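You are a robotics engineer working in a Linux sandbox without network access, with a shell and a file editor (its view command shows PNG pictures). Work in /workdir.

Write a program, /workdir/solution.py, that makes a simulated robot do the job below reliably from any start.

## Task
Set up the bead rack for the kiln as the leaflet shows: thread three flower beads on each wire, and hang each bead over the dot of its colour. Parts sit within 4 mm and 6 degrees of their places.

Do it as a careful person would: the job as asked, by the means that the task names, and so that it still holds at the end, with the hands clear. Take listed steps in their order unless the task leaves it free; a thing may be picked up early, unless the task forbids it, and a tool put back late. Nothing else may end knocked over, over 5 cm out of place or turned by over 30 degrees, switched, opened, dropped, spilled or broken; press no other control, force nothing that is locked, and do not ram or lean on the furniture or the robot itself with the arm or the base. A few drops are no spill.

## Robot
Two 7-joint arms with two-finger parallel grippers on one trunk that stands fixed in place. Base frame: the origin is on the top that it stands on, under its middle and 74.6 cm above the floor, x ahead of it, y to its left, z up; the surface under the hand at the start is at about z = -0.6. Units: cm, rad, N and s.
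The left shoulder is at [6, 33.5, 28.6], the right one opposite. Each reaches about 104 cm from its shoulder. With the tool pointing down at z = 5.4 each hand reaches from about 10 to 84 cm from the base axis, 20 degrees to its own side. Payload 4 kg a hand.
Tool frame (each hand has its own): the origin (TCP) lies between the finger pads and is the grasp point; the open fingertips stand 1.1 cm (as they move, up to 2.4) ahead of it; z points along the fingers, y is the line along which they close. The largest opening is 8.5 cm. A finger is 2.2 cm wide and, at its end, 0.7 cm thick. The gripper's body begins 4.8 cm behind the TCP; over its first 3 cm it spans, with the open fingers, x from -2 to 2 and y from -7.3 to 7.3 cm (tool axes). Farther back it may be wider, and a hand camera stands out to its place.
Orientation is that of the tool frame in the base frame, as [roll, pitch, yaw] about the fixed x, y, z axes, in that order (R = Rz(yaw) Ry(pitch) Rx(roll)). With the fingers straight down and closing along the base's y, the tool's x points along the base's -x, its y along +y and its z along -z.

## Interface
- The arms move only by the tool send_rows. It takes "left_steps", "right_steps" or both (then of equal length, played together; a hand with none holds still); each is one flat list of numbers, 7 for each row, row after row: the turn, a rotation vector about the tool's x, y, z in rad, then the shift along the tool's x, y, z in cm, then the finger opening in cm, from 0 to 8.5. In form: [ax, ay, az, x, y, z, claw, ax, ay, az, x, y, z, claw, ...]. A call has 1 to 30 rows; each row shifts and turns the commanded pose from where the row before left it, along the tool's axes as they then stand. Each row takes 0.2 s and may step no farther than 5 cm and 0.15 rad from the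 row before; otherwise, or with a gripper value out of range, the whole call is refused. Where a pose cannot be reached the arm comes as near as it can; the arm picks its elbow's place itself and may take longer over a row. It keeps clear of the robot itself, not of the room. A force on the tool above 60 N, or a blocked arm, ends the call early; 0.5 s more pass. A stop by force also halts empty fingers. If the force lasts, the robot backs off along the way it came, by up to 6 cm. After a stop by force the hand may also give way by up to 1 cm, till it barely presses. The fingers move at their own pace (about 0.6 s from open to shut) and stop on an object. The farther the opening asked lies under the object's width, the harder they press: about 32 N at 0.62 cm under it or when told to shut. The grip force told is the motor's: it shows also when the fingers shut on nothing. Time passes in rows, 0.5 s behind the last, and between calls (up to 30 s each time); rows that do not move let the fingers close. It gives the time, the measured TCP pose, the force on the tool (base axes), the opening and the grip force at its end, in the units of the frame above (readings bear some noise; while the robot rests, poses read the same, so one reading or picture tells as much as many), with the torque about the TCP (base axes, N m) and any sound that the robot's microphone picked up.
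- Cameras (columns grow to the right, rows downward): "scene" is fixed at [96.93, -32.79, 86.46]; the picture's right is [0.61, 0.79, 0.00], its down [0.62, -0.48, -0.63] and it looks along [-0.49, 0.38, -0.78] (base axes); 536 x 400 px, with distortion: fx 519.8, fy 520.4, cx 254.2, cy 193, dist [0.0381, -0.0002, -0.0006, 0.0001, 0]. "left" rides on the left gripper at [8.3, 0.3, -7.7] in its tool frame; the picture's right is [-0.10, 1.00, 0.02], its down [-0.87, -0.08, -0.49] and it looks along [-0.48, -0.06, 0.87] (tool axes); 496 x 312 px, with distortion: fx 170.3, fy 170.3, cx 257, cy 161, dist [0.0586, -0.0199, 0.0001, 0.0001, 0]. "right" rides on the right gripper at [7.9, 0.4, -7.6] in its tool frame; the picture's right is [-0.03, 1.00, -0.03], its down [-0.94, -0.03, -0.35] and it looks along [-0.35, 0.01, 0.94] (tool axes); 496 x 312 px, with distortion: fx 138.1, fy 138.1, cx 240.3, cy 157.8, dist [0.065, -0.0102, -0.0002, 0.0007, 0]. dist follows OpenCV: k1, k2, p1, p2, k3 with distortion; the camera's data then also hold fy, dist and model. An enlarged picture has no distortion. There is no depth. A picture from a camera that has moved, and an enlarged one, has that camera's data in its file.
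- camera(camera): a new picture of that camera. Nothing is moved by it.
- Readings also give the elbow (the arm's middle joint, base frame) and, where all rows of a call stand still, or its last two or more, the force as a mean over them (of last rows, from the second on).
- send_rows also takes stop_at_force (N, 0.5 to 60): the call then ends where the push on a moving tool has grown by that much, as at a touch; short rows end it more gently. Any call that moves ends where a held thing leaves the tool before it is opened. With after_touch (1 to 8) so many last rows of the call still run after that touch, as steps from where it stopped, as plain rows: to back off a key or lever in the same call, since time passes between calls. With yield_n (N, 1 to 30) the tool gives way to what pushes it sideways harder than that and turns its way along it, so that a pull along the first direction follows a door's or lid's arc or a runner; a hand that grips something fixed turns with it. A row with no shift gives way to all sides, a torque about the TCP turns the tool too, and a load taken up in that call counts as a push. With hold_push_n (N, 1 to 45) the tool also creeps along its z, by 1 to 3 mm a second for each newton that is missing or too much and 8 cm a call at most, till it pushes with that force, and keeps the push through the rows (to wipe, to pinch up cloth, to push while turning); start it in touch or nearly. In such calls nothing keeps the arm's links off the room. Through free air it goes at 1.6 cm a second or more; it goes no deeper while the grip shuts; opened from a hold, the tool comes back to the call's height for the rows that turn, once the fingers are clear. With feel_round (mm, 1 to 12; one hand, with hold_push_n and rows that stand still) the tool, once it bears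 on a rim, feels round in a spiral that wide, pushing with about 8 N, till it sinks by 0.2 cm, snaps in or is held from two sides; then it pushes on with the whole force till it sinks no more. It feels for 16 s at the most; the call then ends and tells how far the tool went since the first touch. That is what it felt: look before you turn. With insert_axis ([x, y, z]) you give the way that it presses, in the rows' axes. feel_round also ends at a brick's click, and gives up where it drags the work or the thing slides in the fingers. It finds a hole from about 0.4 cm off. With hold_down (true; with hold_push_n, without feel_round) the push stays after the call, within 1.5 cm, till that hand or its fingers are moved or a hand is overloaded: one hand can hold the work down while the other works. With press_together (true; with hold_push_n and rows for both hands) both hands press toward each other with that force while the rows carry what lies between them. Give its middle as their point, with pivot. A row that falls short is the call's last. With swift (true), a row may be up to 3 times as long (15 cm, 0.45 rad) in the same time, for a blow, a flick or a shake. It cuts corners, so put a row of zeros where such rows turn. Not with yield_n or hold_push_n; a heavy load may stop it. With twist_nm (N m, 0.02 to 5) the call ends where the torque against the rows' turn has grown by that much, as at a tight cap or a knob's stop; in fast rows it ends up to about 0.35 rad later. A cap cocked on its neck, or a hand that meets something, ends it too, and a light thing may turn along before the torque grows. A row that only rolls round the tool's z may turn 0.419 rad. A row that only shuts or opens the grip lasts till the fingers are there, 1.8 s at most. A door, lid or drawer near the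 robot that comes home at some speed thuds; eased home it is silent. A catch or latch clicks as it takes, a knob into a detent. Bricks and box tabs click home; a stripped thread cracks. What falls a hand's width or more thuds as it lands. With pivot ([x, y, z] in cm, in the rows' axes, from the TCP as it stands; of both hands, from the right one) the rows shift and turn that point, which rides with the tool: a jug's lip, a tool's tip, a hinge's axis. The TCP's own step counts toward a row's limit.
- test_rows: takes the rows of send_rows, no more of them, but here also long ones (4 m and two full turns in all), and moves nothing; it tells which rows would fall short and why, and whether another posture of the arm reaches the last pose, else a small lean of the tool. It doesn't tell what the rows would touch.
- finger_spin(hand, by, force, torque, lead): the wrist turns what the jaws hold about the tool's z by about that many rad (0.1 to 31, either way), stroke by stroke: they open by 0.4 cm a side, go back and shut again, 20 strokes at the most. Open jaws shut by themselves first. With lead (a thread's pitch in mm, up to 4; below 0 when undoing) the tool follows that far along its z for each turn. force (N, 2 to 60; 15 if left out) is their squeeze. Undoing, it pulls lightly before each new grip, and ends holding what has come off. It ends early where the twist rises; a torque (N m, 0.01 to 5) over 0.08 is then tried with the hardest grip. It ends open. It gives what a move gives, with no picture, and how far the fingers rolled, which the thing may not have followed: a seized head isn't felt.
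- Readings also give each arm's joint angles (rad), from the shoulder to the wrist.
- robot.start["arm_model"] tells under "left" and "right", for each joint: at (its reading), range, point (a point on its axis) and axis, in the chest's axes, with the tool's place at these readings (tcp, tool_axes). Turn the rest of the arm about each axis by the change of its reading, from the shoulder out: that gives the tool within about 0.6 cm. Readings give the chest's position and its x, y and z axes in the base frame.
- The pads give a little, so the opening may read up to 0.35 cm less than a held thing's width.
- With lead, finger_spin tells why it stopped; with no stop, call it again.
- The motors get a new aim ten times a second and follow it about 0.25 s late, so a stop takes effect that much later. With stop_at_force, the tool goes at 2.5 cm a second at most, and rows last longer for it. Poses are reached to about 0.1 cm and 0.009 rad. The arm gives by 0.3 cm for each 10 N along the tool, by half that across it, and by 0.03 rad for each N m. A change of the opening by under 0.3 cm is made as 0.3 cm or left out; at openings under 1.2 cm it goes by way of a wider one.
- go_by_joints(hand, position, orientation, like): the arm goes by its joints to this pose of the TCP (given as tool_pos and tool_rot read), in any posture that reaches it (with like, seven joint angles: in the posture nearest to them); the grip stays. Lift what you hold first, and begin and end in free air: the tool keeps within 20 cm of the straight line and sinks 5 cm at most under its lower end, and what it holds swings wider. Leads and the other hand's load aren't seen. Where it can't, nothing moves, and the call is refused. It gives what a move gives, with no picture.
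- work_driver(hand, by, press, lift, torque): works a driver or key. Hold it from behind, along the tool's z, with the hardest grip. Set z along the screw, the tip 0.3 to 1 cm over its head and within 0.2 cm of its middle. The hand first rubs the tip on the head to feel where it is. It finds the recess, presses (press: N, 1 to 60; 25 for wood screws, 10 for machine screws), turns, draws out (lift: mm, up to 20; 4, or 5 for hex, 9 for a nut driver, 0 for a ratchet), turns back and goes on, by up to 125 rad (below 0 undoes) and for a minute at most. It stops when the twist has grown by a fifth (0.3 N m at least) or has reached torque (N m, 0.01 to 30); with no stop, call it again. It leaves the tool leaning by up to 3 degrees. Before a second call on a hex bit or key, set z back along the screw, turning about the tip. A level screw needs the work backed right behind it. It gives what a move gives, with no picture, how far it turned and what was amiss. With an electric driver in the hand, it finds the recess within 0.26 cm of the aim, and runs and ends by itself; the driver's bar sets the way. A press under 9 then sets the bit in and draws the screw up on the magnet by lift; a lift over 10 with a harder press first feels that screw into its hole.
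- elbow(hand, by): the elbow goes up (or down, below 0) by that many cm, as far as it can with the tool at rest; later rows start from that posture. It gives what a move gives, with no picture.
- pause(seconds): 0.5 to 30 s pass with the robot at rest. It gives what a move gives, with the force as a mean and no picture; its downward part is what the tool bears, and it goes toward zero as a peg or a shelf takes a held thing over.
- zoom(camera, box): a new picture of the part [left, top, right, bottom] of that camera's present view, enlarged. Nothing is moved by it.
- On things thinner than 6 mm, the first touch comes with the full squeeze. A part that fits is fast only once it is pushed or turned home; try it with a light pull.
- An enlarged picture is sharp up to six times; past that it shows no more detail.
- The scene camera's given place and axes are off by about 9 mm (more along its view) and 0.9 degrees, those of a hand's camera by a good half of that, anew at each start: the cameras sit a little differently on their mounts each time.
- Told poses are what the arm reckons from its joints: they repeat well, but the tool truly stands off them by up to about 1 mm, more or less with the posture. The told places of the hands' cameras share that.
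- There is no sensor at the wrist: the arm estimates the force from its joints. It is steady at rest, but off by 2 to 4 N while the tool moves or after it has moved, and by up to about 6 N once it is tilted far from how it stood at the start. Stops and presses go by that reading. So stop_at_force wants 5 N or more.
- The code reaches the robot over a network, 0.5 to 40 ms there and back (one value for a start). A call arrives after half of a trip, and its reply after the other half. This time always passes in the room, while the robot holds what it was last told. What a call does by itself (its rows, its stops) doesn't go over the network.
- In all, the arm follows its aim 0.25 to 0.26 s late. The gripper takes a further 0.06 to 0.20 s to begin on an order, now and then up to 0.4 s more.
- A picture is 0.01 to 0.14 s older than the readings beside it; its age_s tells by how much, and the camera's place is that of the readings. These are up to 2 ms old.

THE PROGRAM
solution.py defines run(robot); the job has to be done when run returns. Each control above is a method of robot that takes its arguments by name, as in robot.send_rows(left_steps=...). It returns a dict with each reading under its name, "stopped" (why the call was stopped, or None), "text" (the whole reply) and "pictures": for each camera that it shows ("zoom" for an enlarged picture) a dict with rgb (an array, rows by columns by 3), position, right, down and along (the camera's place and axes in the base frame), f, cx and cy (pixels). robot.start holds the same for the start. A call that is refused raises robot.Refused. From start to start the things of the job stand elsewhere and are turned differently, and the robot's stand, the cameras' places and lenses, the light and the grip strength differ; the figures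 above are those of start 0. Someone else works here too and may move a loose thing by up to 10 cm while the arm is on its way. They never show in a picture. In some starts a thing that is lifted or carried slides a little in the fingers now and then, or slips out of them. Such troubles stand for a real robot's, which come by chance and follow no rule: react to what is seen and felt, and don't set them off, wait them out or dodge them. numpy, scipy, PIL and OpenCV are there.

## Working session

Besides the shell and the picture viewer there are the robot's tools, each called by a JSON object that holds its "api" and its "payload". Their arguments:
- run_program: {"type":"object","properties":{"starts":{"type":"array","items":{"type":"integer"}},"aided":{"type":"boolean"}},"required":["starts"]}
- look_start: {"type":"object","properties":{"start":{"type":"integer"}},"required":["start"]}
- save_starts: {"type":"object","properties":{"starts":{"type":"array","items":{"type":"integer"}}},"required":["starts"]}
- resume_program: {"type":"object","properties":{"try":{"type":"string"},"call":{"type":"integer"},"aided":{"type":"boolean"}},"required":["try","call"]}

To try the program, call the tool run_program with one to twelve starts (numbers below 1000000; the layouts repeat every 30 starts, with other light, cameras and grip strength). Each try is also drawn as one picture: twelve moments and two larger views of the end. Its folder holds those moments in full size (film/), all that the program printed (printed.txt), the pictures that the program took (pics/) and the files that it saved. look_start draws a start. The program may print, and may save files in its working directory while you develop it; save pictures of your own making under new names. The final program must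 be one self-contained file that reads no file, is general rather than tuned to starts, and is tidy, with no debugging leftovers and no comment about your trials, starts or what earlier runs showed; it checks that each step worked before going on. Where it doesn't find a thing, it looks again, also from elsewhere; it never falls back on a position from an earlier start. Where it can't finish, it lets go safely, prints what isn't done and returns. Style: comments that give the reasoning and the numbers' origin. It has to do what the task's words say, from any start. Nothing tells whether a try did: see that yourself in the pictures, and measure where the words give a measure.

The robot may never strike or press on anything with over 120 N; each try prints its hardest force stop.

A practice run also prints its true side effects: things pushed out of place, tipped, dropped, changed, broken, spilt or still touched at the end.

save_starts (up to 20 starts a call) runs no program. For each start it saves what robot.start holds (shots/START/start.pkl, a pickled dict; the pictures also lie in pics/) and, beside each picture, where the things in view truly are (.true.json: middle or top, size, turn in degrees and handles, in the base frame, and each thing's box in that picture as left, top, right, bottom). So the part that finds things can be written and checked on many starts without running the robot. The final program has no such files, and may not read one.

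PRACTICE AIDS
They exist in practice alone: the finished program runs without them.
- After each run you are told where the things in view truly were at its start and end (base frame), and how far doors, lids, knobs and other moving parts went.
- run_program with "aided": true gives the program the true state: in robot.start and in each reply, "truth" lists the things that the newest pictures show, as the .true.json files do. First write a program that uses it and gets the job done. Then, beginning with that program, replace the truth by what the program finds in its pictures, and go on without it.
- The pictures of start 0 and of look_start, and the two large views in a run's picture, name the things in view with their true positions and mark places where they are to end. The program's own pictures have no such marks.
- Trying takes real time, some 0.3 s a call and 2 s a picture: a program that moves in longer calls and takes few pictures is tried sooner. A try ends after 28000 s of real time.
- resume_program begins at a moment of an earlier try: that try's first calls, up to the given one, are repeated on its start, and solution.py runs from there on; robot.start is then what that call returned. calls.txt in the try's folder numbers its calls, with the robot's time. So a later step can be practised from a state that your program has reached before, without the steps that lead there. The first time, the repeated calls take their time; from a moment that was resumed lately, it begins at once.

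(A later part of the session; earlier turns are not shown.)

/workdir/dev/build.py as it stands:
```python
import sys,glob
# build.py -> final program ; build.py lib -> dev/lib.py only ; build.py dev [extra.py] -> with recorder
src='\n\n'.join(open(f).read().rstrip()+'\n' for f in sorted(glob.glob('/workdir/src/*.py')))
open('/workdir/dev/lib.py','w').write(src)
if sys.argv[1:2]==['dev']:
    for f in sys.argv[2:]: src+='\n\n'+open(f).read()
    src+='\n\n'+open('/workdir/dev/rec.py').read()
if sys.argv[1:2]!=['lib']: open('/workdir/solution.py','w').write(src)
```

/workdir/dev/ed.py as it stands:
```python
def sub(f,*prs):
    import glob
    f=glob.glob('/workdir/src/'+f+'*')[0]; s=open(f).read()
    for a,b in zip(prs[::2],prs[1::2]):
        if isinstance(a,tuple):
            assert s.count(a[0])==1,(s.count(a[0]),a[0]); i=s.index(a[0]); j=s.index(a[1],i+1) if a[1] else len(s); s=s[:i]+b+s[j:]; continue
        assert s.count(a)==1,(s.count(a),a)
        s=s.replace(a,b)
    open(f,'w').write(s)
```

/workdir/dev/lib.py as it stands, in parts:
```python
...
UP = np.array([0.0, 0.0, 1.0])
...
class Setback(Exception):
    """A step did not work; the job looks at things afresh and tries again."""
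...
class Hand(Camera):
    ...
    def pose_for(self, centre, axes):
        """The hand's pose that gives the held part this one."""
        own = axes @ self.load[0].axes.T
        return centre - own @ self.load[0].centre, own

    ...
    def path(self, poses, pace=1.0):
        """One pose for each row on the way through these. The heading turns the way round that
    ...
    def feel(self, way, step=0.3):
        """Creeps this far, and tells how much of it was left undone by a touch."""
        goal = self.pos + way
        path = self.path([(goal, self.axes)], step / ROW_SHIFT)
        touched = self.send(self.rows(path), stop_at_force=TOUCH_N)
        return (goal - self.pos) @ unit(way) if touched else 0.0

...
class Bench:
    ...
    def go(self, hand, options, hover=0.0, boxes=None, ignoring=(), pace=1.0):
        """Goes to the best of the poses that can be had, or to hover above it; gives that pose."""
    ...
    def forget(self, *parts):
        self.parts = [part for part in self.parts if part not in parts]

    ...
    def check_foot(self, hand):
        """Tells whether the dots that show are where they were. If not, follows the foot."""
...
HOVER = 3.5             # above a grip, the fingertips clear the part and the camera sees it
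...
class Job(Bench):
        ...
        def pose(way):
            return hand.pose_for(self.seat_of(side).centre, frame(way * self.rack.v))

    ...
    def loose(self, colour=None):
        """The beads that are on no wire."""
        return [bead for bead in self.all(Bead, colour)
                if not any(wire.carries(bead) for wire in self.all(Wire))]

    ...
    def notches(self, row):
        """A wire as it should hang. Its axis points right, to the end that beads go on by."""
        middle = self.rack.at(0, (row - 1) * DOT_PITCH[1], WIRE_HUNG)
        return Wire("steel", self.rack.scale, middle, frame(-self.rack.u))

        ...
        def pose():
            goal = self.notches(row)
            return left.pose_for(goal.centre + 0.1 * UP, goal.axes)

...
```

View /workdir/dev/v.png

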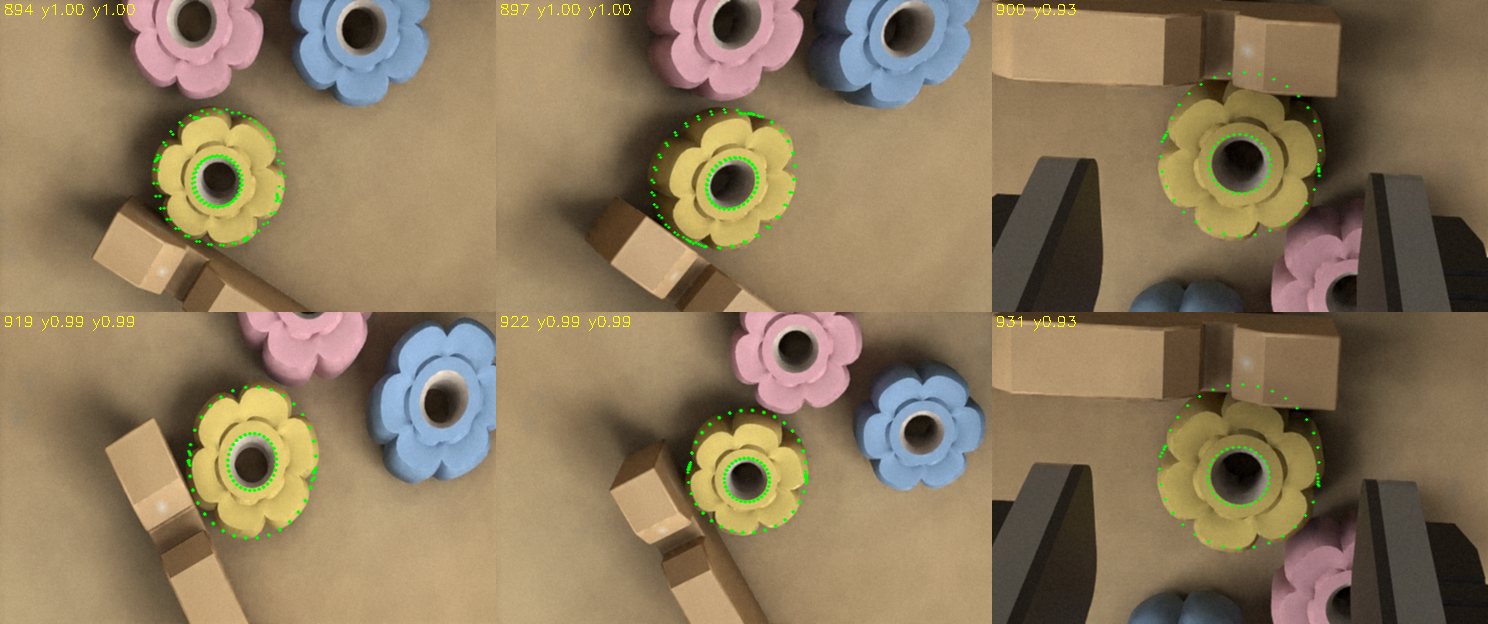

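```bash
cd /workdir && sed -n 1,215p src/40_bench.py
```

```text
class Bench:
    """What is known to stand where, and the means to move and look about among it."""

    def __init__(self, robot):
        readings = dict(robot.start)
        self.left, self.right = Hand(robot, "left", readings), Hand(robot, "right", readings)
        self.scene = Camera(robot, "scene")
        self.board = self.rack = self.palette = None    # the board stays; the foot might be moved
        self.first_sight = None     # the camera and picture that showed the foot first
        self.parts = []         # all that have been seen and are in no hand
        self.duds = []          # what looked like a part from afar, and was none

    def all(self, kind, stuff=None):
        return [part for part in self.parts
                if isinstance(part, kind) and stuff in (None, part.stuff)]

    def other(self, hand):
        return self.left if hand is self.right else self.right

    # --- Room for the hands

    def floor(self, points):
        """The height of the bench, board or foot under these points."""
        on_board = np.all(np.abs(self.board.local(points)[..., :2] - BOARD_MIDDLE) < BOARD_HALF, -1)
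        on_foot = np.all(np.abs(self.rack.local(points)[..., :2]) < FOOT_HALF, axis=-1)
        height = np.where(on_foot, FOOT_TOP, np.where(on_board, 0, -BOARD_THICK))
        return self.board.origin[2] + self.board.scale * height

    def obstacles(self, ignoring=()):
        """Points on the edges and tops of all that stands on the bench."""
        def outline(middle, half, height):
            points = block(*np.column_stack([-half, half]), height)
            return points[np.any(np.abs(points[:, :2]) > half - 0.1, axis=1)] + [*middle, 0]

        board = [outline(BOARD_MIDDLE, BOARD_HALF, 0)]
        foot = [outline([0, 0], FOOT_HALF, FOOT_TOP)]
        for side in (-1, 1):
            board.append(outline(REST_MIDDLE + [side * REST_BAR_U, 0], REST_BAR_HALF, REST_TOP))
            foot.append(outline([side * SLOT_U, 0], RIM_HALF, RIM_TOP))
        # The leaflet is taken to stand as near as it can: right behind the board, or behind the
        # part to be picked up. A roof from its top edge keeps the hands from going behind it.
        span = -LEAFLET_SPAN, LEAFLET_SPAN
        leaflet = np.vstack([block(span, 0, (0, LEAFLET_HIGH), step=1.5),
                             block(span, (-30, 0), LEAFLET_HIGH, step=4)])
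        front = min([LEAFLET_FRONT, *(self.board.local(part.centre)[1] - 2 for part in ignoring)])
        leaflet[:, 1] += front - LEAFLET_LEAN * (leaflet[:, 2] + BOARD_THICK)
        return np.vstack([self.board.place(np.vstack([*board, leaflet])),
                          self.rack.place(np.vstack(foot)),
                          *(part.body() for part in self.parts if part not in ignoring)])

    def surroundings(self, hand, ignoring=()):
        """All that this hand has to keep clear of now: also the other hand and its load."""
        other = self.other(hand)
        held = [part for part in other.held() if not any(map(part.coincides, ignoring))]
        return np.vstack([self.obstacles(ignoring), *(each.body() for each in (other, *held))])

    def clearance(self, boxes, pos, axes, points):
        """The gap between a hand and the points; below zero if it would meet floor or wall."""
        corners = np.where(block((0, 1), (0, 1), (0, 1), step=1), boxes[:, 1:], boxes[:, :1])
        corners = pos + corners @ axes.T
        if (np.any(corners[..., 2] < self.floor(corners) + 0.05)
                or np.any(np.abs(self.board.local(corners)[..., 0]) > BENCH_END)):
            return -1.0
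        local = (points - pos) @ axes
        local = local[np.all(np.abs(local - [2, 0, -14]) < [10, 10, 19], axis=1)][:, None]
        outside = np.maximum(np.maximum(boxes[:, 0] - local, local - boxes[:, 1]), 0)
        return np.linalg.norm(outside, axis=2).min(initial=2.0)

    def route(self, hand, pos, axes, points, then=()):
        """Poses that lead up, across and down to this one (and allow those that come then),
        or None. It tries the direct way, a higher one, and two that turn over the board."""
        boxes = hand_boxes(hand.asked, hand.asked)
        start, start_axes = hand.pos, hand.axes
        lowest = np.vstack([[0, 0, fingertip(0)], *(part.body() for part in hand.load)])

        def above(place, turned, least=0.0):
            """At travelling height, and drawn in a little where the arm is at full stretch."""
            height = self.board.origin[2] + CLEAR_HEIGHT - (lowest @ turned[2]).min()
            place = np.r_[place[:2], max(place[2], height, least)]
            span = hand.span(place, turned)
            return place - unit(span * [1, 1, 0]) * max(np.linalg.norm(span) - 71.5, 0)

        rise, fall = above(start, start_axes), above(pos, axes)
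        high = max(rise[2], fall[2]) + 3
        ways = [[(rise, start_axes), (fall, axes)],
                [(above(start, start_axes, high), start_axes), (above(pos, axes, high), axes)]]
        for v in (6, -3):
            via = self.board.at(np.clip(self.board.local((start + pos) / 2)[0], -15, 15), v, 22)
            ways.append([(rise, start_axes), (via, start_axes), (via, axes), (fall, axes)])
        for across in ways:
            poses = [*across, (pos, axes)]
            needed = 0.5 * min(self.clearance(boxes, *pose, points) for pose in across)
            crossing = hand.path(across)[len(hand.path(across[:1])):]
            if (all(self.clearance(boxes, *pose, points) >= needed for pose in crossing)
                    and all(self.clearance(boxes, *pose, points) > 0 for pose in across[1:])
                    and hand.can_follow(hand.path([*poses, *then]))):
                return poses
        return None

    def ranked(self, hand, options, boxes, points, roomy):
        """Of (cost, place, axes), those that the hand reaches and has room for, cheapest first.
        Each centimetre of room that is lacking costs 10."""
        queue = [(cost, False, index) for index, (cost, _, _) in enumerate(options)]
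        heapify(queue)
        while queue:
            cost, checked, index = heappop(queue)
            _, pos, axes = options[index]
            if checked:
                yield pos, axes
            elif hand.reaches(pos, axes):
                gap = self.clearance(boxes, pos, axes, points)
                if gap > roomy / 6:
                    heappush(queue, (cost + 10 * max(roomy - gap, 0), True, index))

    def go(self, hand, options, hover=0.0, boxes=None, ignoring=(), pace=1.0):
        """Goes to the best of the poses that can be had, or to hover above it; gives that pose."""
        if not self.other(hand).load:
            self.park(self.other(hand))
        points = self.surroundings(hand, ignoring)
        boxes = hand_boxes(hand.asked, hand.asked) if boxes is None else boxes
        roomy = GRIP_ROOM if hover else 2.0
        for pos, axes in islice(self.ranked(hand, options, boxes, points, roomy), 60):
            poses = self.route(hand, pos + hover * overhead(axes), axes, points, [(pos, axes)])
            if poses:
                hand.follow(poses, pace)
                return pos, axes
        raise NoWay(f"the {hand.name} hand finds no way to where it is needed")

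    def park(self, hand):
        """Ahead of its shoulder and higher than the leaflet, a hand is out of the other's way."""
        height = self.board.origin[2] + LEAFLET_HIGH + 4
        pos, axes = np.r_[hand.shoulder[:2] + [38, 7 * hand.side], height], downward(0)
        if np.linalg.norm(hand.pos - pos) > 2:
            poses = self.route(hand, pos, axes, self.surroundings(hand))
            if poses:
                hand.follow(poses)
            else:
                with suppress(Setback):     # as high as it gets, for the joints' way sags
                    hand.move_by((pos - hand.pos) * UP)
            if not poses or hand.joints[1] < 0 or abs(hand.joints[2]) > 0.6:
                hand.straighten(pos, axes)
            if np.linalg.norm(hand.pos - pos) > 2:
                hand.follow([(pos, axes)])

    # --- Looking

    def look(self, hand, outline, radius, earlier=(), ignoring=()):
        """A picture of these points, from as nearly above as is handy, with nothing in the way,
        and from another side than the earlier pictures."""
        target = outline.mean(0)
        eye, camera_axes = corrected(*hand.mount, hand.correction)
        half_view = 0.9 * np.array(hand.lens["rgb"].shape[1::-1]) / 2 / hand.lens["f"]
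        points = self.obstacles(ignoring)
        here, wound = hand.pos, hand.posture(hand.pos, hand.axes)[1]
        lowest = max(self.board.origin[2] + CLEAR_HEIGHT + 2.5, target[2] + 6)
        # A second view that is shifted along a long thing tells nothing of its height.
        spread = np.cov(outline.T)
        telling = np.eye(3) - spread / (np.trace(spread) + 25)
        options = []
        for heading, lean in product(self.rack.angle + np.arange(12) * np.pi / 6, (0, 0.4, -0.4)):
            axes = downward(heading, lean)
            slants = block((-0.1, 0.5), (-0.8, 0.8), step=0.2) - [np.tan(lean), 0]
            sights = UP + slants @ [level(heading), level(heading + np.pi / 2)]
            blocked = hidden(target, target + sights, points)
            alike = [np.linalg.norm((unit(sights) - unit(old.eye - target)) @ telling, axis=1)
                     for old in earlier]
            turning = abs(hand.posture(target + 15 * UP, axes)[1] - wound) / 0.7
            for height in lowest + np.array([0, 6, 13]):
                eyes = target + sights * (height + axes[2] @ eye - target[2])
                rays = (outline - eyes[:, None]) @ axes
                local = rays @ camera_axes
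                # The fingers hide what lies more than 33 degrees to their side.
                shown = (np.all(np.abs(local[..., :2]) < half_view * local[..., 2:], axis=2)
                         & (rays[..., 0] > -0.65 * rays[..., 2])).mean(1)
                places = eyes - axes @ eye
                seconds = np.maximum(np.linalg.norm(places - here, axis=1) / 22, turning)
                costs = (seconds + 30 * (1 - shown) + 6 * np.sum(slants ** 2, axis=1) + 4 * blocked
                         + 3 * abs(lean) + 0.1 * (height - lowest)
                         + sum(30 * np.maximum(0.32 - gap, 0) for gap in alike))
                options += [(cost, pos, axes) for cost, pos in zip(costs, places) if cost < 25]
        self.go(hand, options)
        return hand.look(target, radius)

    def hands_for(self, place):
        """The empty hands, first that which is better placed: 45 cm from the shoulder is best."""
        return sorted((hand for hand in (self.left, self.right) if not hand.load),
                      key=lambda hand: abs(np.linalg.norm((place - hand.shoulder)[:2]) - 45))

    def free_hand(self, place):
        if self.left.load and self.right.load:
            raise Setback("no hand is free")
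        return self.hands_for(place)[0]

    def inspect(self, guess, hand=None):
        """Measures a part from two sides, if need be from a third, and notes it if it is there."""
        hand = hand or self.free_hand(guess.centre)
        self.forget(guess)
        pictures = []
        for _ in range(3):
            pictures.append(self.look(hand, guess.outline(), guess.reach + 1.5, pictures))
            if len(pictures) > 1:
                part = guess.fitted(pictures, self.palette, *guess.doubt())
                # What lies far from the guess may reach out of the pictures.
                framed = np.linalg.norm((part.centre - guess.centre)[:2]) < 3 or len(pictures) > 2
                if framed and part.credible(self.floor(part.centre)):
                    part = part.settled(self.floor(part.centre), pictures, self.palette)
                    self.note(part, *part.beads_on(pictures, self.palette))
                    return part
                if part.match < 0.6 * part.sure:
                    break
                guess = part
        return None

    def forget(self, *parts):
        self.parts = [part for part in self.parts if part not in parts]
```

```bash
cd /workdir && sed -n 215,364p src/40_bench.py
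```

```text
        self.parts = [part for part in self.parts if part not in parts]

    def note(self, *parts):
        self.forget(*(known for known in self.parts if any(map(known.coincides, parts))))
        self.parts += parts

    def sweeps(self, near):
        """Pictures of the whole bench: by the scene camera, by the hands from the nearest spot
        on, and by the hands again from between those spots."""
        yield [self.scene.look(self.board.at(u, 2), 19) for u in (-40, -14, 14, 40)]
        ring = 10 * np.roll(circle(8), 2, axis=1)
        for along, across in (((-42, 42), (-7, 12)), ((-50, 50), (-14, 18))):
            spots = self.board.place(block(along, across, 0, step=21))
            for spot in sorted(spots, key=lambda spot: np.linalg.norm(spot - near)):
                with suppress(NoWay):
                    yield [self.look(self.free_hand(spot), spot + ring, 14)]

    def search(self, spot, counts, near):
        """Looks for parts with the spotting function, until so many of each stuff are accounted
        for or the whole bench has been seen."""
        def lacking():
            return [stuff for stuff, count in counts.items()
                    if sum(part.stuff == stuff for part in self.parts + held) < count]

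        held, sweeps = self.left.held() + self.right.held(), self.sweeps(near)
        earlier = len(self.duds)
        while lacking() and (pictures := next(sweeps, None)):
            # A few duds are enough for one view, and two for one place in one search.
            enough = len(self.duds) + 2 + len(lacking())
            for guess in sorted(spot(pictures, self.palette, self.board, self.rack),
                                key=lambda guess: sum(map(guess.coincides, self.duds))):
                # A guess is only sure of its line of sight.
                known = [part.posed(pictures[0].onto(part.centre, guess.centre[2]))
                         for part in self.parts + held]
                if (guess.stuff in lacking() and len(self.duds) < enough
                        and sum(map(guess.coincides, self.duds[earlier:])) < 2
                        and not any(part.coincides(guess, 2.0) for part in known)):
                    self.duds.append(guess)
                    with suppress(NoWay):
                        if self.inspect(guess):
                            self.duds.pop()

    # --- Finding the foot, and with it the cameras' true places

    def find_foot(self):
        """A first idea of the foot, good to 2 cm. It is sought wherever both hands can reach."""
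        middle = np.array([46.0, 0.0, FOOT_TOP])
        for attempt in range(3):
            for camera in (self.scene, self.right, self.left):
                picture = camera.look(middle, 22)
                rack, _ = find_dots(picture, middle, 30, 0.15)
                if rack:
                    self.first_sight = self.first_sight or (camera, picture)
                    return rack
            # Clear the scene camera's view, and then bring a hand's camera over the middle.
            for hand in (self.left, self.right):
                aside = 5 if attempt and hand is self.right else 36
                hand.follow([(np.array([44, aside * hand.side, 30]), downward(0))])
        raise Setback("the foot of the rack is nowhere to be seen")

    def sight_dots(self, camera):
        picture = camera.look(self.rack.top, 8.5)
        return picture, find_dots(picture, self.rack.top, 12, 0.05)[1]

    def feel_foot(self, hand):
        """The height of the foot's top, by touching it with shut fingers."""
        top = self.rack.top + fingertip(0) * UP
        hand.asked = 0
        hand.follow([(top + 7 * UP, hand.axes), (top + 2.2 * UP, hand.axes)])
        touched = hand.feel(-4.4 * UP, 0.15)
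        height = hand.pos[2] - fingertip(0)
        hand.asked = 8.5
        hand.move_by(10 * UP)
        if not touched:
            raise Setback("the foot was not where it seemed to be")
        return height

    def calibrate(self):
        """The hands' cameras may sit a centimetre off their told places. Seeing the dots from
        several sides and heights, and feeling the foot, pins down both them and the rack."""
        self.board = self.rack = self.find_foot()
        sightings, heights = {self.scene: [self.sight_dots(self.scene)]}, {}
        self.park(self.left)
        self.park(self.right)
        sightings[self.scene].append(self.sight_dots(self.scene))   # now no hand hides any
        for hand in (self.left, self.right):
            outward = bearing(self.rack.origin - hand.shoulder)
            sightings[hand] = []
            # Roll of the wrist, height, and where the foot lies in the tool's x and y.
            for roll, z, x, y in ((1.2, 20, 1, 0), (1.2, 13.5, 4, -7), (0, 13.5, 3, 9),
                                  (0, 13.5, 3, -9), (-1.3, 13.5, 4, 6), (-1.3, 9, 3, -2)):
                axes = downward(outward + hand.roll_sense * roll)
                pos = self.rack.origin + z * UP - axes @ [x, y * hand.roll_sense, 0]
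                with suppress(NoWay):
                    self.go(hand, [(0, pos, axes)])
                    sightings[hand].append(self.sight_dots(hand))
            if sum(bool(spots) for _, spots in sightings[hand]) < 3:
                raise Setback(f"the {hand.name} camera does not make out the dots")
            heights[hand] = self.feel_foot(hand)
            self.board = self.rack = adjust(self.rack, sightings, heights)
        views = [spots for seen in sightings.values() for _, spots in seen]
        hues = [[spots[dot][4:6] for spots in views if dot in spots] for dot in range(9)]
        if not all(hues):
            raise Setback("a dot has not been seen")
        self.palette = Palette(np.array([np.median(own, axis=0) for own in hues]))
        for camera, seen in sightings.items():
            woods = [spot[6:] for _, spots in seen for spot in spots.values()]
            camera.cast += np.median(woods, axis=0) + self.palette.grey if woods else 0
        # The board is known by where the foot stood on it before anyone could move that.
        camera, picture = self.first_sight
        before, _ = find_dots(picture.correct(camera.correction), self.rack.top, 20, 0.15)
        if before and np.linalg.norm(before.origin - self.rack.origin) > 1.2:
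            self.board = self.rack.moved(before.origin, before.angle)

    def check_foot(self, hand):
        """Tells whether the dots that show are where they were. If not, follows the foot."""
        top, dots = self.rack.top, self.rack.dots() @ [1, 1j, 0]
        seen = round_spots(hand.look(top, 8.5), top, 10, 0.06)[:, :2] @ [1, 1j]
        dot, spot = np.nonzero(np.abs(dots[:, None] - seen) < 2.1)      # under half their pitch
        if len(dot) >= 2 and np.median(np.abs(dots[dot] - seen[spot])) < 0.2:
            return True     # as near as the dots are measured
        for camera in (hand, self.scene) if len(dot) < 7 else ():
            rack, _ = find_dots(camera.look(top, 18), top, 20, 0.12)
            # Unless it has been calibrated, the scene camera errs by up to 3 cm.
            if rack and (np.linalg.norm(rack.origin - self.rack.origin)
                         > (1.2 if camera.correction.any() else 4)):
                self.move_rack(rack.origin, rack.angle)
                raise Setback("the foot has been moved")
        if len(dot) >= 3:
            before, after = dots[dot] - top @ [1, 1j, 0], seen[spot]
            angle = np.angle(np.vdot(before - before.mean(), after))
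            middle = after.mean() - before.mean() * np.exp(1j * angle)
            self.move_rack([middle.real, middle.imag], self.rack.angle + angle)
        return False

    def confirm_foot(self):
        """Checks the foot from one side after another, as hung beads can hide its dots."""
        hand, pictures = self.free_hand(self.rack.origin), []
        for _ in range(4):
            with suppress(Setback):
                pictures.append(self.look(hand, self.rack.dots(), 8.5, pictures))
                if self.check_foot(hand):
                    return

    def move_rack(self, middle, angle):
        old, self.rack = self.rack, self.rack.moved(middle, angle)
        for part in self.parts:
            if np.all(np.abs(old.local(part.centre)[:2]) < FOOT_HALF):
                part.centre = self.rack.place(old.local(part.centre))
                part.axes = turn((angle - old.angle) * UP) @ part.axes
```

```bash
cd /workdir && python3 dev/show.py 124 395 520 | cut -c1-170 | grep -v check_plate | grep -v confirm_foot | grep -v "fit Plate" | grep -v ">look$" | head -110; cat dev/inj3.py
```

```text
040_start124 rack (array([48.76, -0.38,  0.48]), np.float64(1.536), np.float64(0.953))
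395 383.5 l _space>space_row>measure_row>look>go>follow n10 [39.09  3.68 13.97] o1.00 F[-0.  0.  2.]
      fit Wire steel [43.88 -0.07  7.33] -> [44.   -1.4   7.33] ax [-0.05 -1.    0.  ] m0.70 [396]
      fit ThreadedBead blue [44.   -1.4   7.13] -> [44.47  4.33  7.13] ax [-0.05 -1.    0.  ] m0.39 [396]
      fit ThreadedBead pink [44.   -1.4   7.13] -> [44.31  2.38  7.13] ax [-0.05 -1.    0.  ] m0.76 [396]
      fit ThreadedBead yellow [44.   -1.4   7.13] -> [44.36  3.73  7.13] ax [-0.05 -1.    0.  ] m0.55 [396]
398 385.4 l _space>space_row>measure_row>look>go>follow n6 [43.48  0.57 13.98] o1.00 F[-2. -1.  1.]
      fit Wire steel [43.88 -0.07  7.33] -> [44.24 -1.33  7.33] ax [ 0.01 -1.    0.  ] m0.27 [399]
      fit ThreadedBead blue [44.24 -1.33  7.13] -> [44.5   5.02  7.13] ax [ 0.01 -1.    0.  ] m0.28 [399]
      fit ThreadedBead pink [44.24 -1.33  7.13] -> [44.24  2.68  7.13] ax [ 0.01 -1.    0.  ] m0.44 [399]
      fit ThreadedBead yellow [44.24 -1.33  7.13] -> [44.27 -6.06  7.13] ax [ 0.01 -1.    0.  ] m0.14 [399]
401 387.3 l _space>space_row>measure_row>look>go>follow n6 [34.64 -3.44 13.96] o1.00 F[-0. -0.  2.]
      fit Wire steel [43.88 -0.07  7.33] -> [43.66 -2.55  7.33] ax [ 0.01 -1.    0.  ] m0.58 [402]
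      fit ThreadedBead blue [43.66 -2.55  7.13] -> [43.36  2.85  7.13] ax [ 0.01 -1.    0.  ] m0.55 [402]
      fit ThreadedBead pink [43.66 -2.55  7.13] -> [43.46  0.91  7.13] ax [ 0.01 -1.    0.  ] m0.68 [402]
      fit ThreadedBead yellow [43.66 -2.55  7.13] -> [43.42  2.27  7.13] ax [ 0.01 -1.    0.  ] m0.51 [402]
404 388.8 l _space>space_row>measure_row>inspect>look>go>follow n4 [38.91  1.24 13.93] o1.00 F[-2. -0.  0.]
407 390.5 l _space>space_row>measure_row>inspect>look>go>follow n6 [43.26 -1.88 14.03] o1.00 F[-2.  0.  0.]
      fit Wire steel [43.66 -2.55  7.33] -> [43.65 -6.43  6.89] ax [-0.04 -0.96  0.29] m0.78 [405, 408]
410 392.4 l _space>space_row>measure_row>inspect>look>go>follow n6 [35.8  -7.62 13.98] o1.00 F[-2.  1.  1.]
      fit Wire steel [43.65 -6.43  6.89] -> [43.73 -6.37  6.98] ax [-0.03 -0.96  0.29] m0.75 [405, 408, 411]
      fit ThreadedBead blue [43.73 -6.42  6.79] -> [43.73 -6.43  6.79] ax [-0.03 -0.96  0.29] m0.00 [405, 408, 411]
      fit ThreadedBead pink [43.73 -6.42  6.79] -> [44.11 -4.09  6.08] ax [-0.03 -0.96  0.29] m0.09 [405, 408, 411]
      fit ThreadedBead yellow [43.73 -6.42  6.79] -> [43.68 -6.71  6.88] ax [-0.03 -0.96  0.29] m0.30 [405, 408, 411]
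  *** Setback: a wire does not hang with its beads.
412 393.8 l recover>move_by>follow n2 [35.85 -7.67 19.53] o1.00 F[-2. -1. -2.]
433 416.1 l search>inspect>look>go>follow n10 [ 36.79 -14.55  13.96] o1.00 F[-1.  0.  0.]
436 417.5 l search>inspect>look>go>follow n4 [ 43.84 -18.73  14.02] o1.00 F[-0. -1. -1.]
      fit Bead blue [ 31.27 -22.18   0.86] -> [ 29.92 -21.     2.72] ax [0.34 0.7  0.62] m0.09 [434, 437]
439 419.2 l search>inspect>look>go>follow n4 [45.99 -6.13 14.02] o1.00 F[-1. -2.  2.]
440 421.1 l search>inspect>look>go>follow
441 422.2 l search>inspect>look>go>follow n3 [47.5   2.34 13.97] o1.00 F[-2.  1.  1.]
444 423.6 l search>inspect>look>go>follow n4 [43.53  9.53 13.99] o1.00 F[-2.  0.  1.]
      fit Bead pink [42.36  0.36  0.86] -> [43.73  1.48  2.55] ax [0.08 0.59 0.8 ] m0.12 [442, 445]
447 428.5 l search>inspect>look>go>park>follow n21 [44.09 39.98 32.17] o1.00 F[-1. -1. -1.]
449 430.6 r search>inspect>look>go>follow n8 [ 34.23 -52.21  13.98] o3.84 F[ 0. -1.  1.]
452 432.0 r search>inspect>look>go>follow n4 [ 38.57 -45.26  13.91] o3.84 F[-1. -3. -1.]
      fit Bead yellow [ 39.21 -56.07   0.86] -> [ 38.28 -57.24   1.46] ax [-0.95  0.09  0.3 ] m0.25 [450, 453]
455 435.0 r search>inspect>look>go>follow n11 [ 57.09 -12.68  14.11] o3.84 F[ 0. -1. -1.]
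458 436.4 r search>inspect>look>go>follow n4 [64.17 -8.76 13.99] o3.84 F[ 0. -2. -1.]
      fit Bead yellow [66.35 -8.28  0.86] -> [66.33 -9.07  1.49] ax [-0.97  0.06  0.23] m0.54 [456, 459]
461 437.9 r search>inspect>look>go>follow n4 [56.63 -4.48 14.01] o3.84 F[ 2. -1. -1.]
      fit Bead yellow [66.33 -9.07  1.49] -> [66.33 -9.08  1.46] ax [-0.97  0.06  0.23] m0.39 [456, 459, 462]
464 441.2 r search>inspect>look>go>park>follow n12 [ 44.12 -40.1   32.05] o3.84 F[ 1. -1.  0.]
466 444.7 l search>inspect>look>go>follow n14 [50.89 -4.51 14.09] o1.00 F[-2. -1. -0.]
469 446.5 l search>inspect>look>go>follow n6 [39.01 -5.6  13.99] o1.00 F[-0. -0.  0.]
      fit Bead yellow [ 33.42 -13.37   0.86] -> [ 31.83 -11.77  -0.31] ax [-0.19  0.02  0.98] m0.19 [467, 470]
472 448.2 l search>sweeps>look>go>follow n5 [45.06  3.74 19.97] o1.00 F[-0. -0.  1.]
475 450.1 l search>inspect>look>go>follow n5 [50.46 11.51 13.94] o1.00 F[ 0. -1.  2.]
478 451.5 l search>inspect>look>go>follow n4 [57.48  7.13 13.99] o1.00 F[-1. -0. -1.]
      fit Bead pink [44.97  3.78  0.86] -> [43.52  3.24  2.85] ax [ 0.02 -0.95  0.3 ] m0.60 [476, 479]
481 453.4 l search>inspect>look>go>follow n6 [43.93  9.7  13.94] o1.00 F[-1.  1.  1.]
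      fit Bead pink [43.52  3.24  2.85] -> [44.1   3.21  3.9 ] ax [-0.07 -0.93  0.36] m0.90 [476, 479, 482]
484 454.8 l search>inspect>look>go>follow n3 [48.03 11.47 14.03] o1.00 F[-0. -0.  1.]
487 456.2 l search>inspect>look>go>follow n4 [54.99  7.16 13.9 ] o1.00 F[-1. -1.  1.]
      fit Bead blue [44.58  7.29  0.86] -> [43.93  6.38  2.67] ax [-0.19 -0.98 -0.06] m0.64 [485, 488]
490 458.1 l search>inspect>look>go>follow n6 [41.07 14.75 14.04] o1.00 F[-0. -1.  0.]
      fit Bead blue [43.93  6.38  2.67] -> [44.21  5.99  3.46] ax [-0.02 -0.99  0.13] m0.70 [485, 488, 491]
493 459.7 l search>inspect>look>go>follow n4 [47.95 10.08 14.  ] o1.00 F[-1.  0.  1.]
496 461.2 l search>inspect>look>go>follow n4 [54.91  5.87 13.98] o1.00 F[-0. -3.  0.]
      fit Bead yellow [44.54  5.92  0.86] -> [44.06  4.81  2.86] ax [0.   1.   0.03] m0.64 [494, 497]
499 463.1 l search>inspect>look>go>follow n6 [41.33 13.15 14.02] o1.00 F[-1. -1.  1.]
      fit Bead yellow [44.06  4.81  2.86] -> [44.16  4.76  3.49] ax [0.06 1.   0.03] m0.73 [494, 497, 500]
502 471.4 l make_handy>take_bead>take>approach>go>follow n9 [63.6  15.5   6.63] o3.60 F[-1. -2.  0.]
      fit Bead yellow [63.45 15.39  1.15] -> [63.51 15.51  1.15] ax [0. 0. 1.] m1.00 [503]
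504 472.1 l make_handy>take_bead>take>settle>follow n1 [63.33 15.44  5.29] o3.60 F[-1. -1.  1.]
505 472.9 l make_handy>take_bead>take>settle>follow n1 [63.6  15.51  5.66] o3.60 F[-2. -1.  1.]
506 473.6 l make_handy>take_bead>take>settle>follow n1 [63.49 15.46  5.4 ] o3.60 F[-1. -0.  0.]
507 475.1 l make_handy>take_bead>take>feel n5 [63.45 15.56  2.98] o3.60 F[-2. -1.  1.]
508 476.2 l make_handy>take_bead>take>grip n1 [63.46 15.59  3.08] o2.64 F[-0. -1.  1.]
510 481.6 l make_handy>set_down>go>follow n23 [ 57.83 -16.84   4.82] o2.64 F[1. 1. 0.]
511 483.3 l make_handy>set_down>feel n6 [ 57.58 -16.67   3.09] o2.64 F[-0. -2.  0.]
512 484.2 l make_handy>set_down>release>grip n1 [ 57.6  -16.66   3.19] o3.80 F[-0. -1.  0.]
513 484.9 l make_handy>set_down>release>move_by>follow n1 [ 57.61 -16.64   6.49] o3.80 F[-0. -1. -0.]
515 486.4 l make_handy>set_down>inspect>look>go>follow n4 [ 53.31 -13.24  14.12] o3.80 F[-1. -1.  2.]
518 487.8 l make_handy>set_down>inspect>look>go>follow n4 [ 49.01 -20.1   13.94] o3.80 F[ 0. -1.  1.]
      fit Bead yellow [ 57.55 -16.65   1.16] -> [ 57.56 -16.69   1.28] ax [0.05 0.01 1.  ] m0.99 [516, 519]
      fit Bead yellow [ 57.56 -16.69   1.15] -> [ 57.57 -16.64   1.15] ax [0. 0. 1.] m0.99 [516, 519]
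MAXNOTES=14; LIMIT=2600
_r=np.random.default_rng(); _sr=Job.space_row; _done=set()
def _tilts(s):
    return [t['tilt'] for t in s.scene.robot.zoom(camera='scene',box=[0,0,500,390])['truth'] if 'plate' in t['name']]
def _space(s,row):
    _sr(s,row)
    if row not in _done:
        _done.add(row); side=int(_r.choice([-1,1])); out=int(_r.choice([-1,1]))
        s.push_plate(s.seat_of(side),1.85*side*out*s.rack.u); _print('t%.0f row'%REC.t,row,'leaned side',side,'out',out,_tilts(s))
Job.space_row=_space
_pp=Job.push_plate
def _push(s,p,w):
    _pp(s,p,w)
    if 'check_plate' in _stack(): _print('  pushed back %.2f'%np.linalg.norm(w),_tilts(s))
Job.push_plate=_push
_hw=Job.hang_wire; _k=[int(_r.integers(0,3))]
def _hang(s,row):
    if row==_k[0] and len(s.left.load)==4 and _r.random()<.6:
        d=_r.choice([-1,1])*2.9; s.left.load=[p.posed(p.centre+[d,0,0]) for p in s.left.load]; _print('t%.0f row'%REC.t,row,'hung off by',d); _k[0]=9
    _hw(s,row)
Job.hang_wire=_hang
```

```bash
cd /workdir && cat > /tmp/e.py <<'EOF'
import sys; sys.path.insert(0,'dev')
from ed import sub
sub('50',
'''        if hand.feel(pos - hand.pos - extra * UP, 0.5) > 0.3 + extra:
            raise Setback(f"the fingers met something beside a {part.name}")
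''',
'''        if hand.feel(pos - hand.pos - extra * UP, 0.5) > 0.3 + extra:
            self.forget(*self.loose())      # most likely it is a bead that has strayed unnoticed
            raise Setback(f"the fingers met something beside a {part.name}")
''',
'''        def pose():
            goal = self.notches(row)
            return left.pose_for(goal.centre + 0.1 * UP, goal.axes)

        self.go(left, [(0, *pose())], HOVER, pace=0.6)
        self.check_foot(left)
        pos, axes = pose()
''',
'''        def pose(aside):
            goal = self.notches(row)
            return left.pose_for(goal.centre + 0.1 * UP + aside * self.rack.u, goal.axes)

        # One that has slid far in the fingers goes a little aside, so that they clear the plates.
        options = [(15 * abs(aside), *pose(aside)) for aside in np.linspace(-1.5, 1.5, 7)]
        pos, _ = self.go(left, options, HOVER, pace=0.6)
        aside = (pos - pose(0)[0]) @ self.rack.u
        self.check_foot(left)
        pos, axes = pose(aside)
''')
EOF
python3 /tmp/e.py && awk 'length>100{print FILENAME": "FNR}' src/*.py; python3 dev/build.py lib && time python3 dev/fake.py $(seq 0 29) 2>&1 | tail -35 | cut -c1-160
```

```text
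0 t=556 cpu=17 near=4.5 OK 
1 t=542 cpu=14 near=3.0 OK 
2 t=626 cpu=16 near=2.8 OK 
3 t=556 cpu=16 near=3.0 OK 
4 t=553 cpu=13 near=3.2 OK 
5 t=595 cpu=14 near=2.7 OK 
6 t=592 cpu=13 near=2.8 OK 
7 t=709 cpu=20 near=2.6 OK 
8 t=547 cpu=13 near=2.1 OK 
9 t=512 cpu=12 near=4.5 OK 
10 t=612 cpu=16 near=4.4 OK 
11 t=551 cpu=13 near=1.4 OK 
12 t=614 cpu=16 near=0.4 OK 
13 t=544 cpu=17 near=3.7 OK 
14 t=595 cpu=14 near=3.3 OK 
15 t=636 cpu=16 near=4.4 the fingers did not close on a wire.@take_wire>take | OK 
16 t=620 cpu=14 near=1.9 OK 
17 t=573 cpu=12 near=4.3 OK 
18 t=586 cpu=16 near=4.4 OK 
19 t=589 cpu=16 near=2.4 OK 
20 t=522 cpu=13 near=4.3 OK 
21 t=523 cpu=12 near=3.9 OK 
22 t=523 cpu=11 near=0.3 OK 
23 t=544 cpu=14 near=3.5 OK 
24 t=542 cpu=13 near=2.4 OK 
25 t=552 cpu=14 near=3.0 OK 
26 t=540 cpu=13 near=3.5 OK 
27 t=541 cpu=14 near=4.4 OK 
28 t=565 cpu=20 near=4.0 OK 
29 t=535 cpu=14 near=2.6 OK 
real	3m44.684s
user	7m18.600s
sys	0m0.842s
```

```bash
cd /workdir && for s in 1 2 3; do python3 dev/fake.py -s $s 15 | cut -c1-160; done; python3 dev/fake.py -v 15 | grep -B8 -A3 "did not close" | cut -c1-170 | head -40; grep -n "def grip\|close" dev/fake.py | head; cat runs/040_start165/printed.txt | head -20
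```

```text
15 t=638 cpu=17 near=4.4 the fingers did not close on a wire.@take_wire>take | OK 
15 t=636 cpu=16 near=4.4 the fingers did not close on a wire.@take_wire>take | OK 
15 t=633 cpu=16 near=4.4 the fingers did not close on a wire.@take_wire>take | OK 
125 l make_handy>set_down>release>grip 1 [ 61.71 -10.04   3.18] o3.8 [ 0.71  1.25  0.2   0.58 -0.2   1.33 -0.23] 
126 l make_handy>set_down>release>move_by 1 [ 61.71 -10.04   6.68] o3.8 [ 0.7   1.21  0.2   0.54 -0.19  1.4  -0.23] 
127 l make_handy>set_down>inspect>look>go 5 [56.2  -8.05 14.  ] o3.8 [ 0.76  0.96  0.21  0.87 -0.17  1.33 -0.23] 
128 l make_handy>set_down>inspect>look>go 4 [ 53.3  -15.61  14.  ] o3.8 [ 0.86  1.06  0.21  0.65 -0.18  1.44 -0.36] 
131 l take_wire>take>approach>go 12 [28.27 12.28  7.91] o1.5 [ 0.8   0.41  0.08  2.28 -0.07  0.45  0.22] 
132 l take_wire>take>settle 1 [28.27 12.28  6.91] o1.5 [ 0.8   0.44  0.07  2.29 -0.07  0.41  0.22] 
134 l take_wire>take>feel 6 [28.27 12.28  4.01] o1.5 [ 0.78  0.52  0.05  2.32 -0.09  0.3   0.23] 
134 l take_wire>take>grip 1 [28.27 12.28  4.01] o2.6 [ 0.78  0.52  0.05  2.32 -0.09  0.3   0.23] 
*** the fingers did not close on a wire.@take_wire>take
135 l recover>grip 1 [28.27 12.28  4.01] o3.6 [ 0.78  0.52  0.05  2.32 -0.09  0.3   0.23] 
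136 l recover>move_by 2 [28.27 12.28  9.51] o3.6 [ 0.81  0.36  0.09  2.27 -0.06  0.51  0.21] 
139 l recover>confirm_foot>look>go>park 11 [44.   39.99 32.  ] o3.6 [ 0.27  0.2   0.56  1.62 -0.11  1.35  0.31] 
--
623 l check_plate>look>go 4 [ 44.15 -16.61  14.11] o3.3 [ 1.18  0.95  0.66  1.02 -0.54  1.33 -0.77] 
624 l check_plate>look>go 6 [34.8  -5.06 14.11] o3.3 [ 1.37  0.64  0.71  1.67 -0.48  1.01 -0.65] 
626 l measure_row>look>go 4 [ 39.56 -10.82  14.  ] o3.3 [ 1.28  0.79  0.69  1.38 -0.51  1.15 -0.69] 
627 l check_plate>look>go 4 [ 44.15 -16.61  14.11] o3.3 [ 1.19  0.95  0.67  1.02 -0.54  1.33 -0.77] 
629 l check_plate>look>go 6 [34.8  -5.06 14.11] o3.3 [ 1.37  0.64  0.72  1.67 -0.48  1.01 -0.65] 
630 l measure_row>look>go 4 [43.17 -7.9  14.  ] o3.3 [ 1.2   0.79  0.69  1.38 -0.52  1.16 -0.61] 
633 l withdraw>park 14 [44.   39.99 32.  ] o3.3 [ 0.55  0.25  0.94  1.63 -0.2   1.37  0.42] 
*** The rack is set up.
15 t=636 cpu=15 near=4.4 the fingers did not close on a wire.@take_wire>take | OK 
t312 row 0 hung off by 2.9
[307 t=315] Setback: the left hand finds no way to where it is needed.
[307 t=315] Setback: the left hand finds no way to where it is needed.
[307 t=315] Setback: the left hand finds no way to where it is needed.
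[307 t=315] Setback: the left hand finds no way to where it is needed.
[307 t=315] Setback: the left hand finds no way to where it is needed.
[307 t=315] Setback: the left hand finds no way to where it is needed.
[307 t=315] Setback: the left hand finds no way to where it is needed.
[307 t=315] Setback: the left hand finds no way to where it is needed.
[307 t=315] Setback: the left hand finds no way to where it is needed.
[307 t=315] Setback: the left hand finds no way to where it is needed.
[323 t=334] Not done: the near wire, the middle wire, the far wire, the last check of the near wire, the last check of the middle wire, the last check of the far wire
real 458 s cpu 34 s
```

```bash
cd /workdir && sed -i 's/_r.random()<.6/_r.random()<1/; s/MAXNOTES=14; LIMIT=2600/MAXNOTES=18; LIMIT=2600/' dev/inj3.py && python3 dev/build.py dev dev/inj3.py
```

```text
(no output)
```

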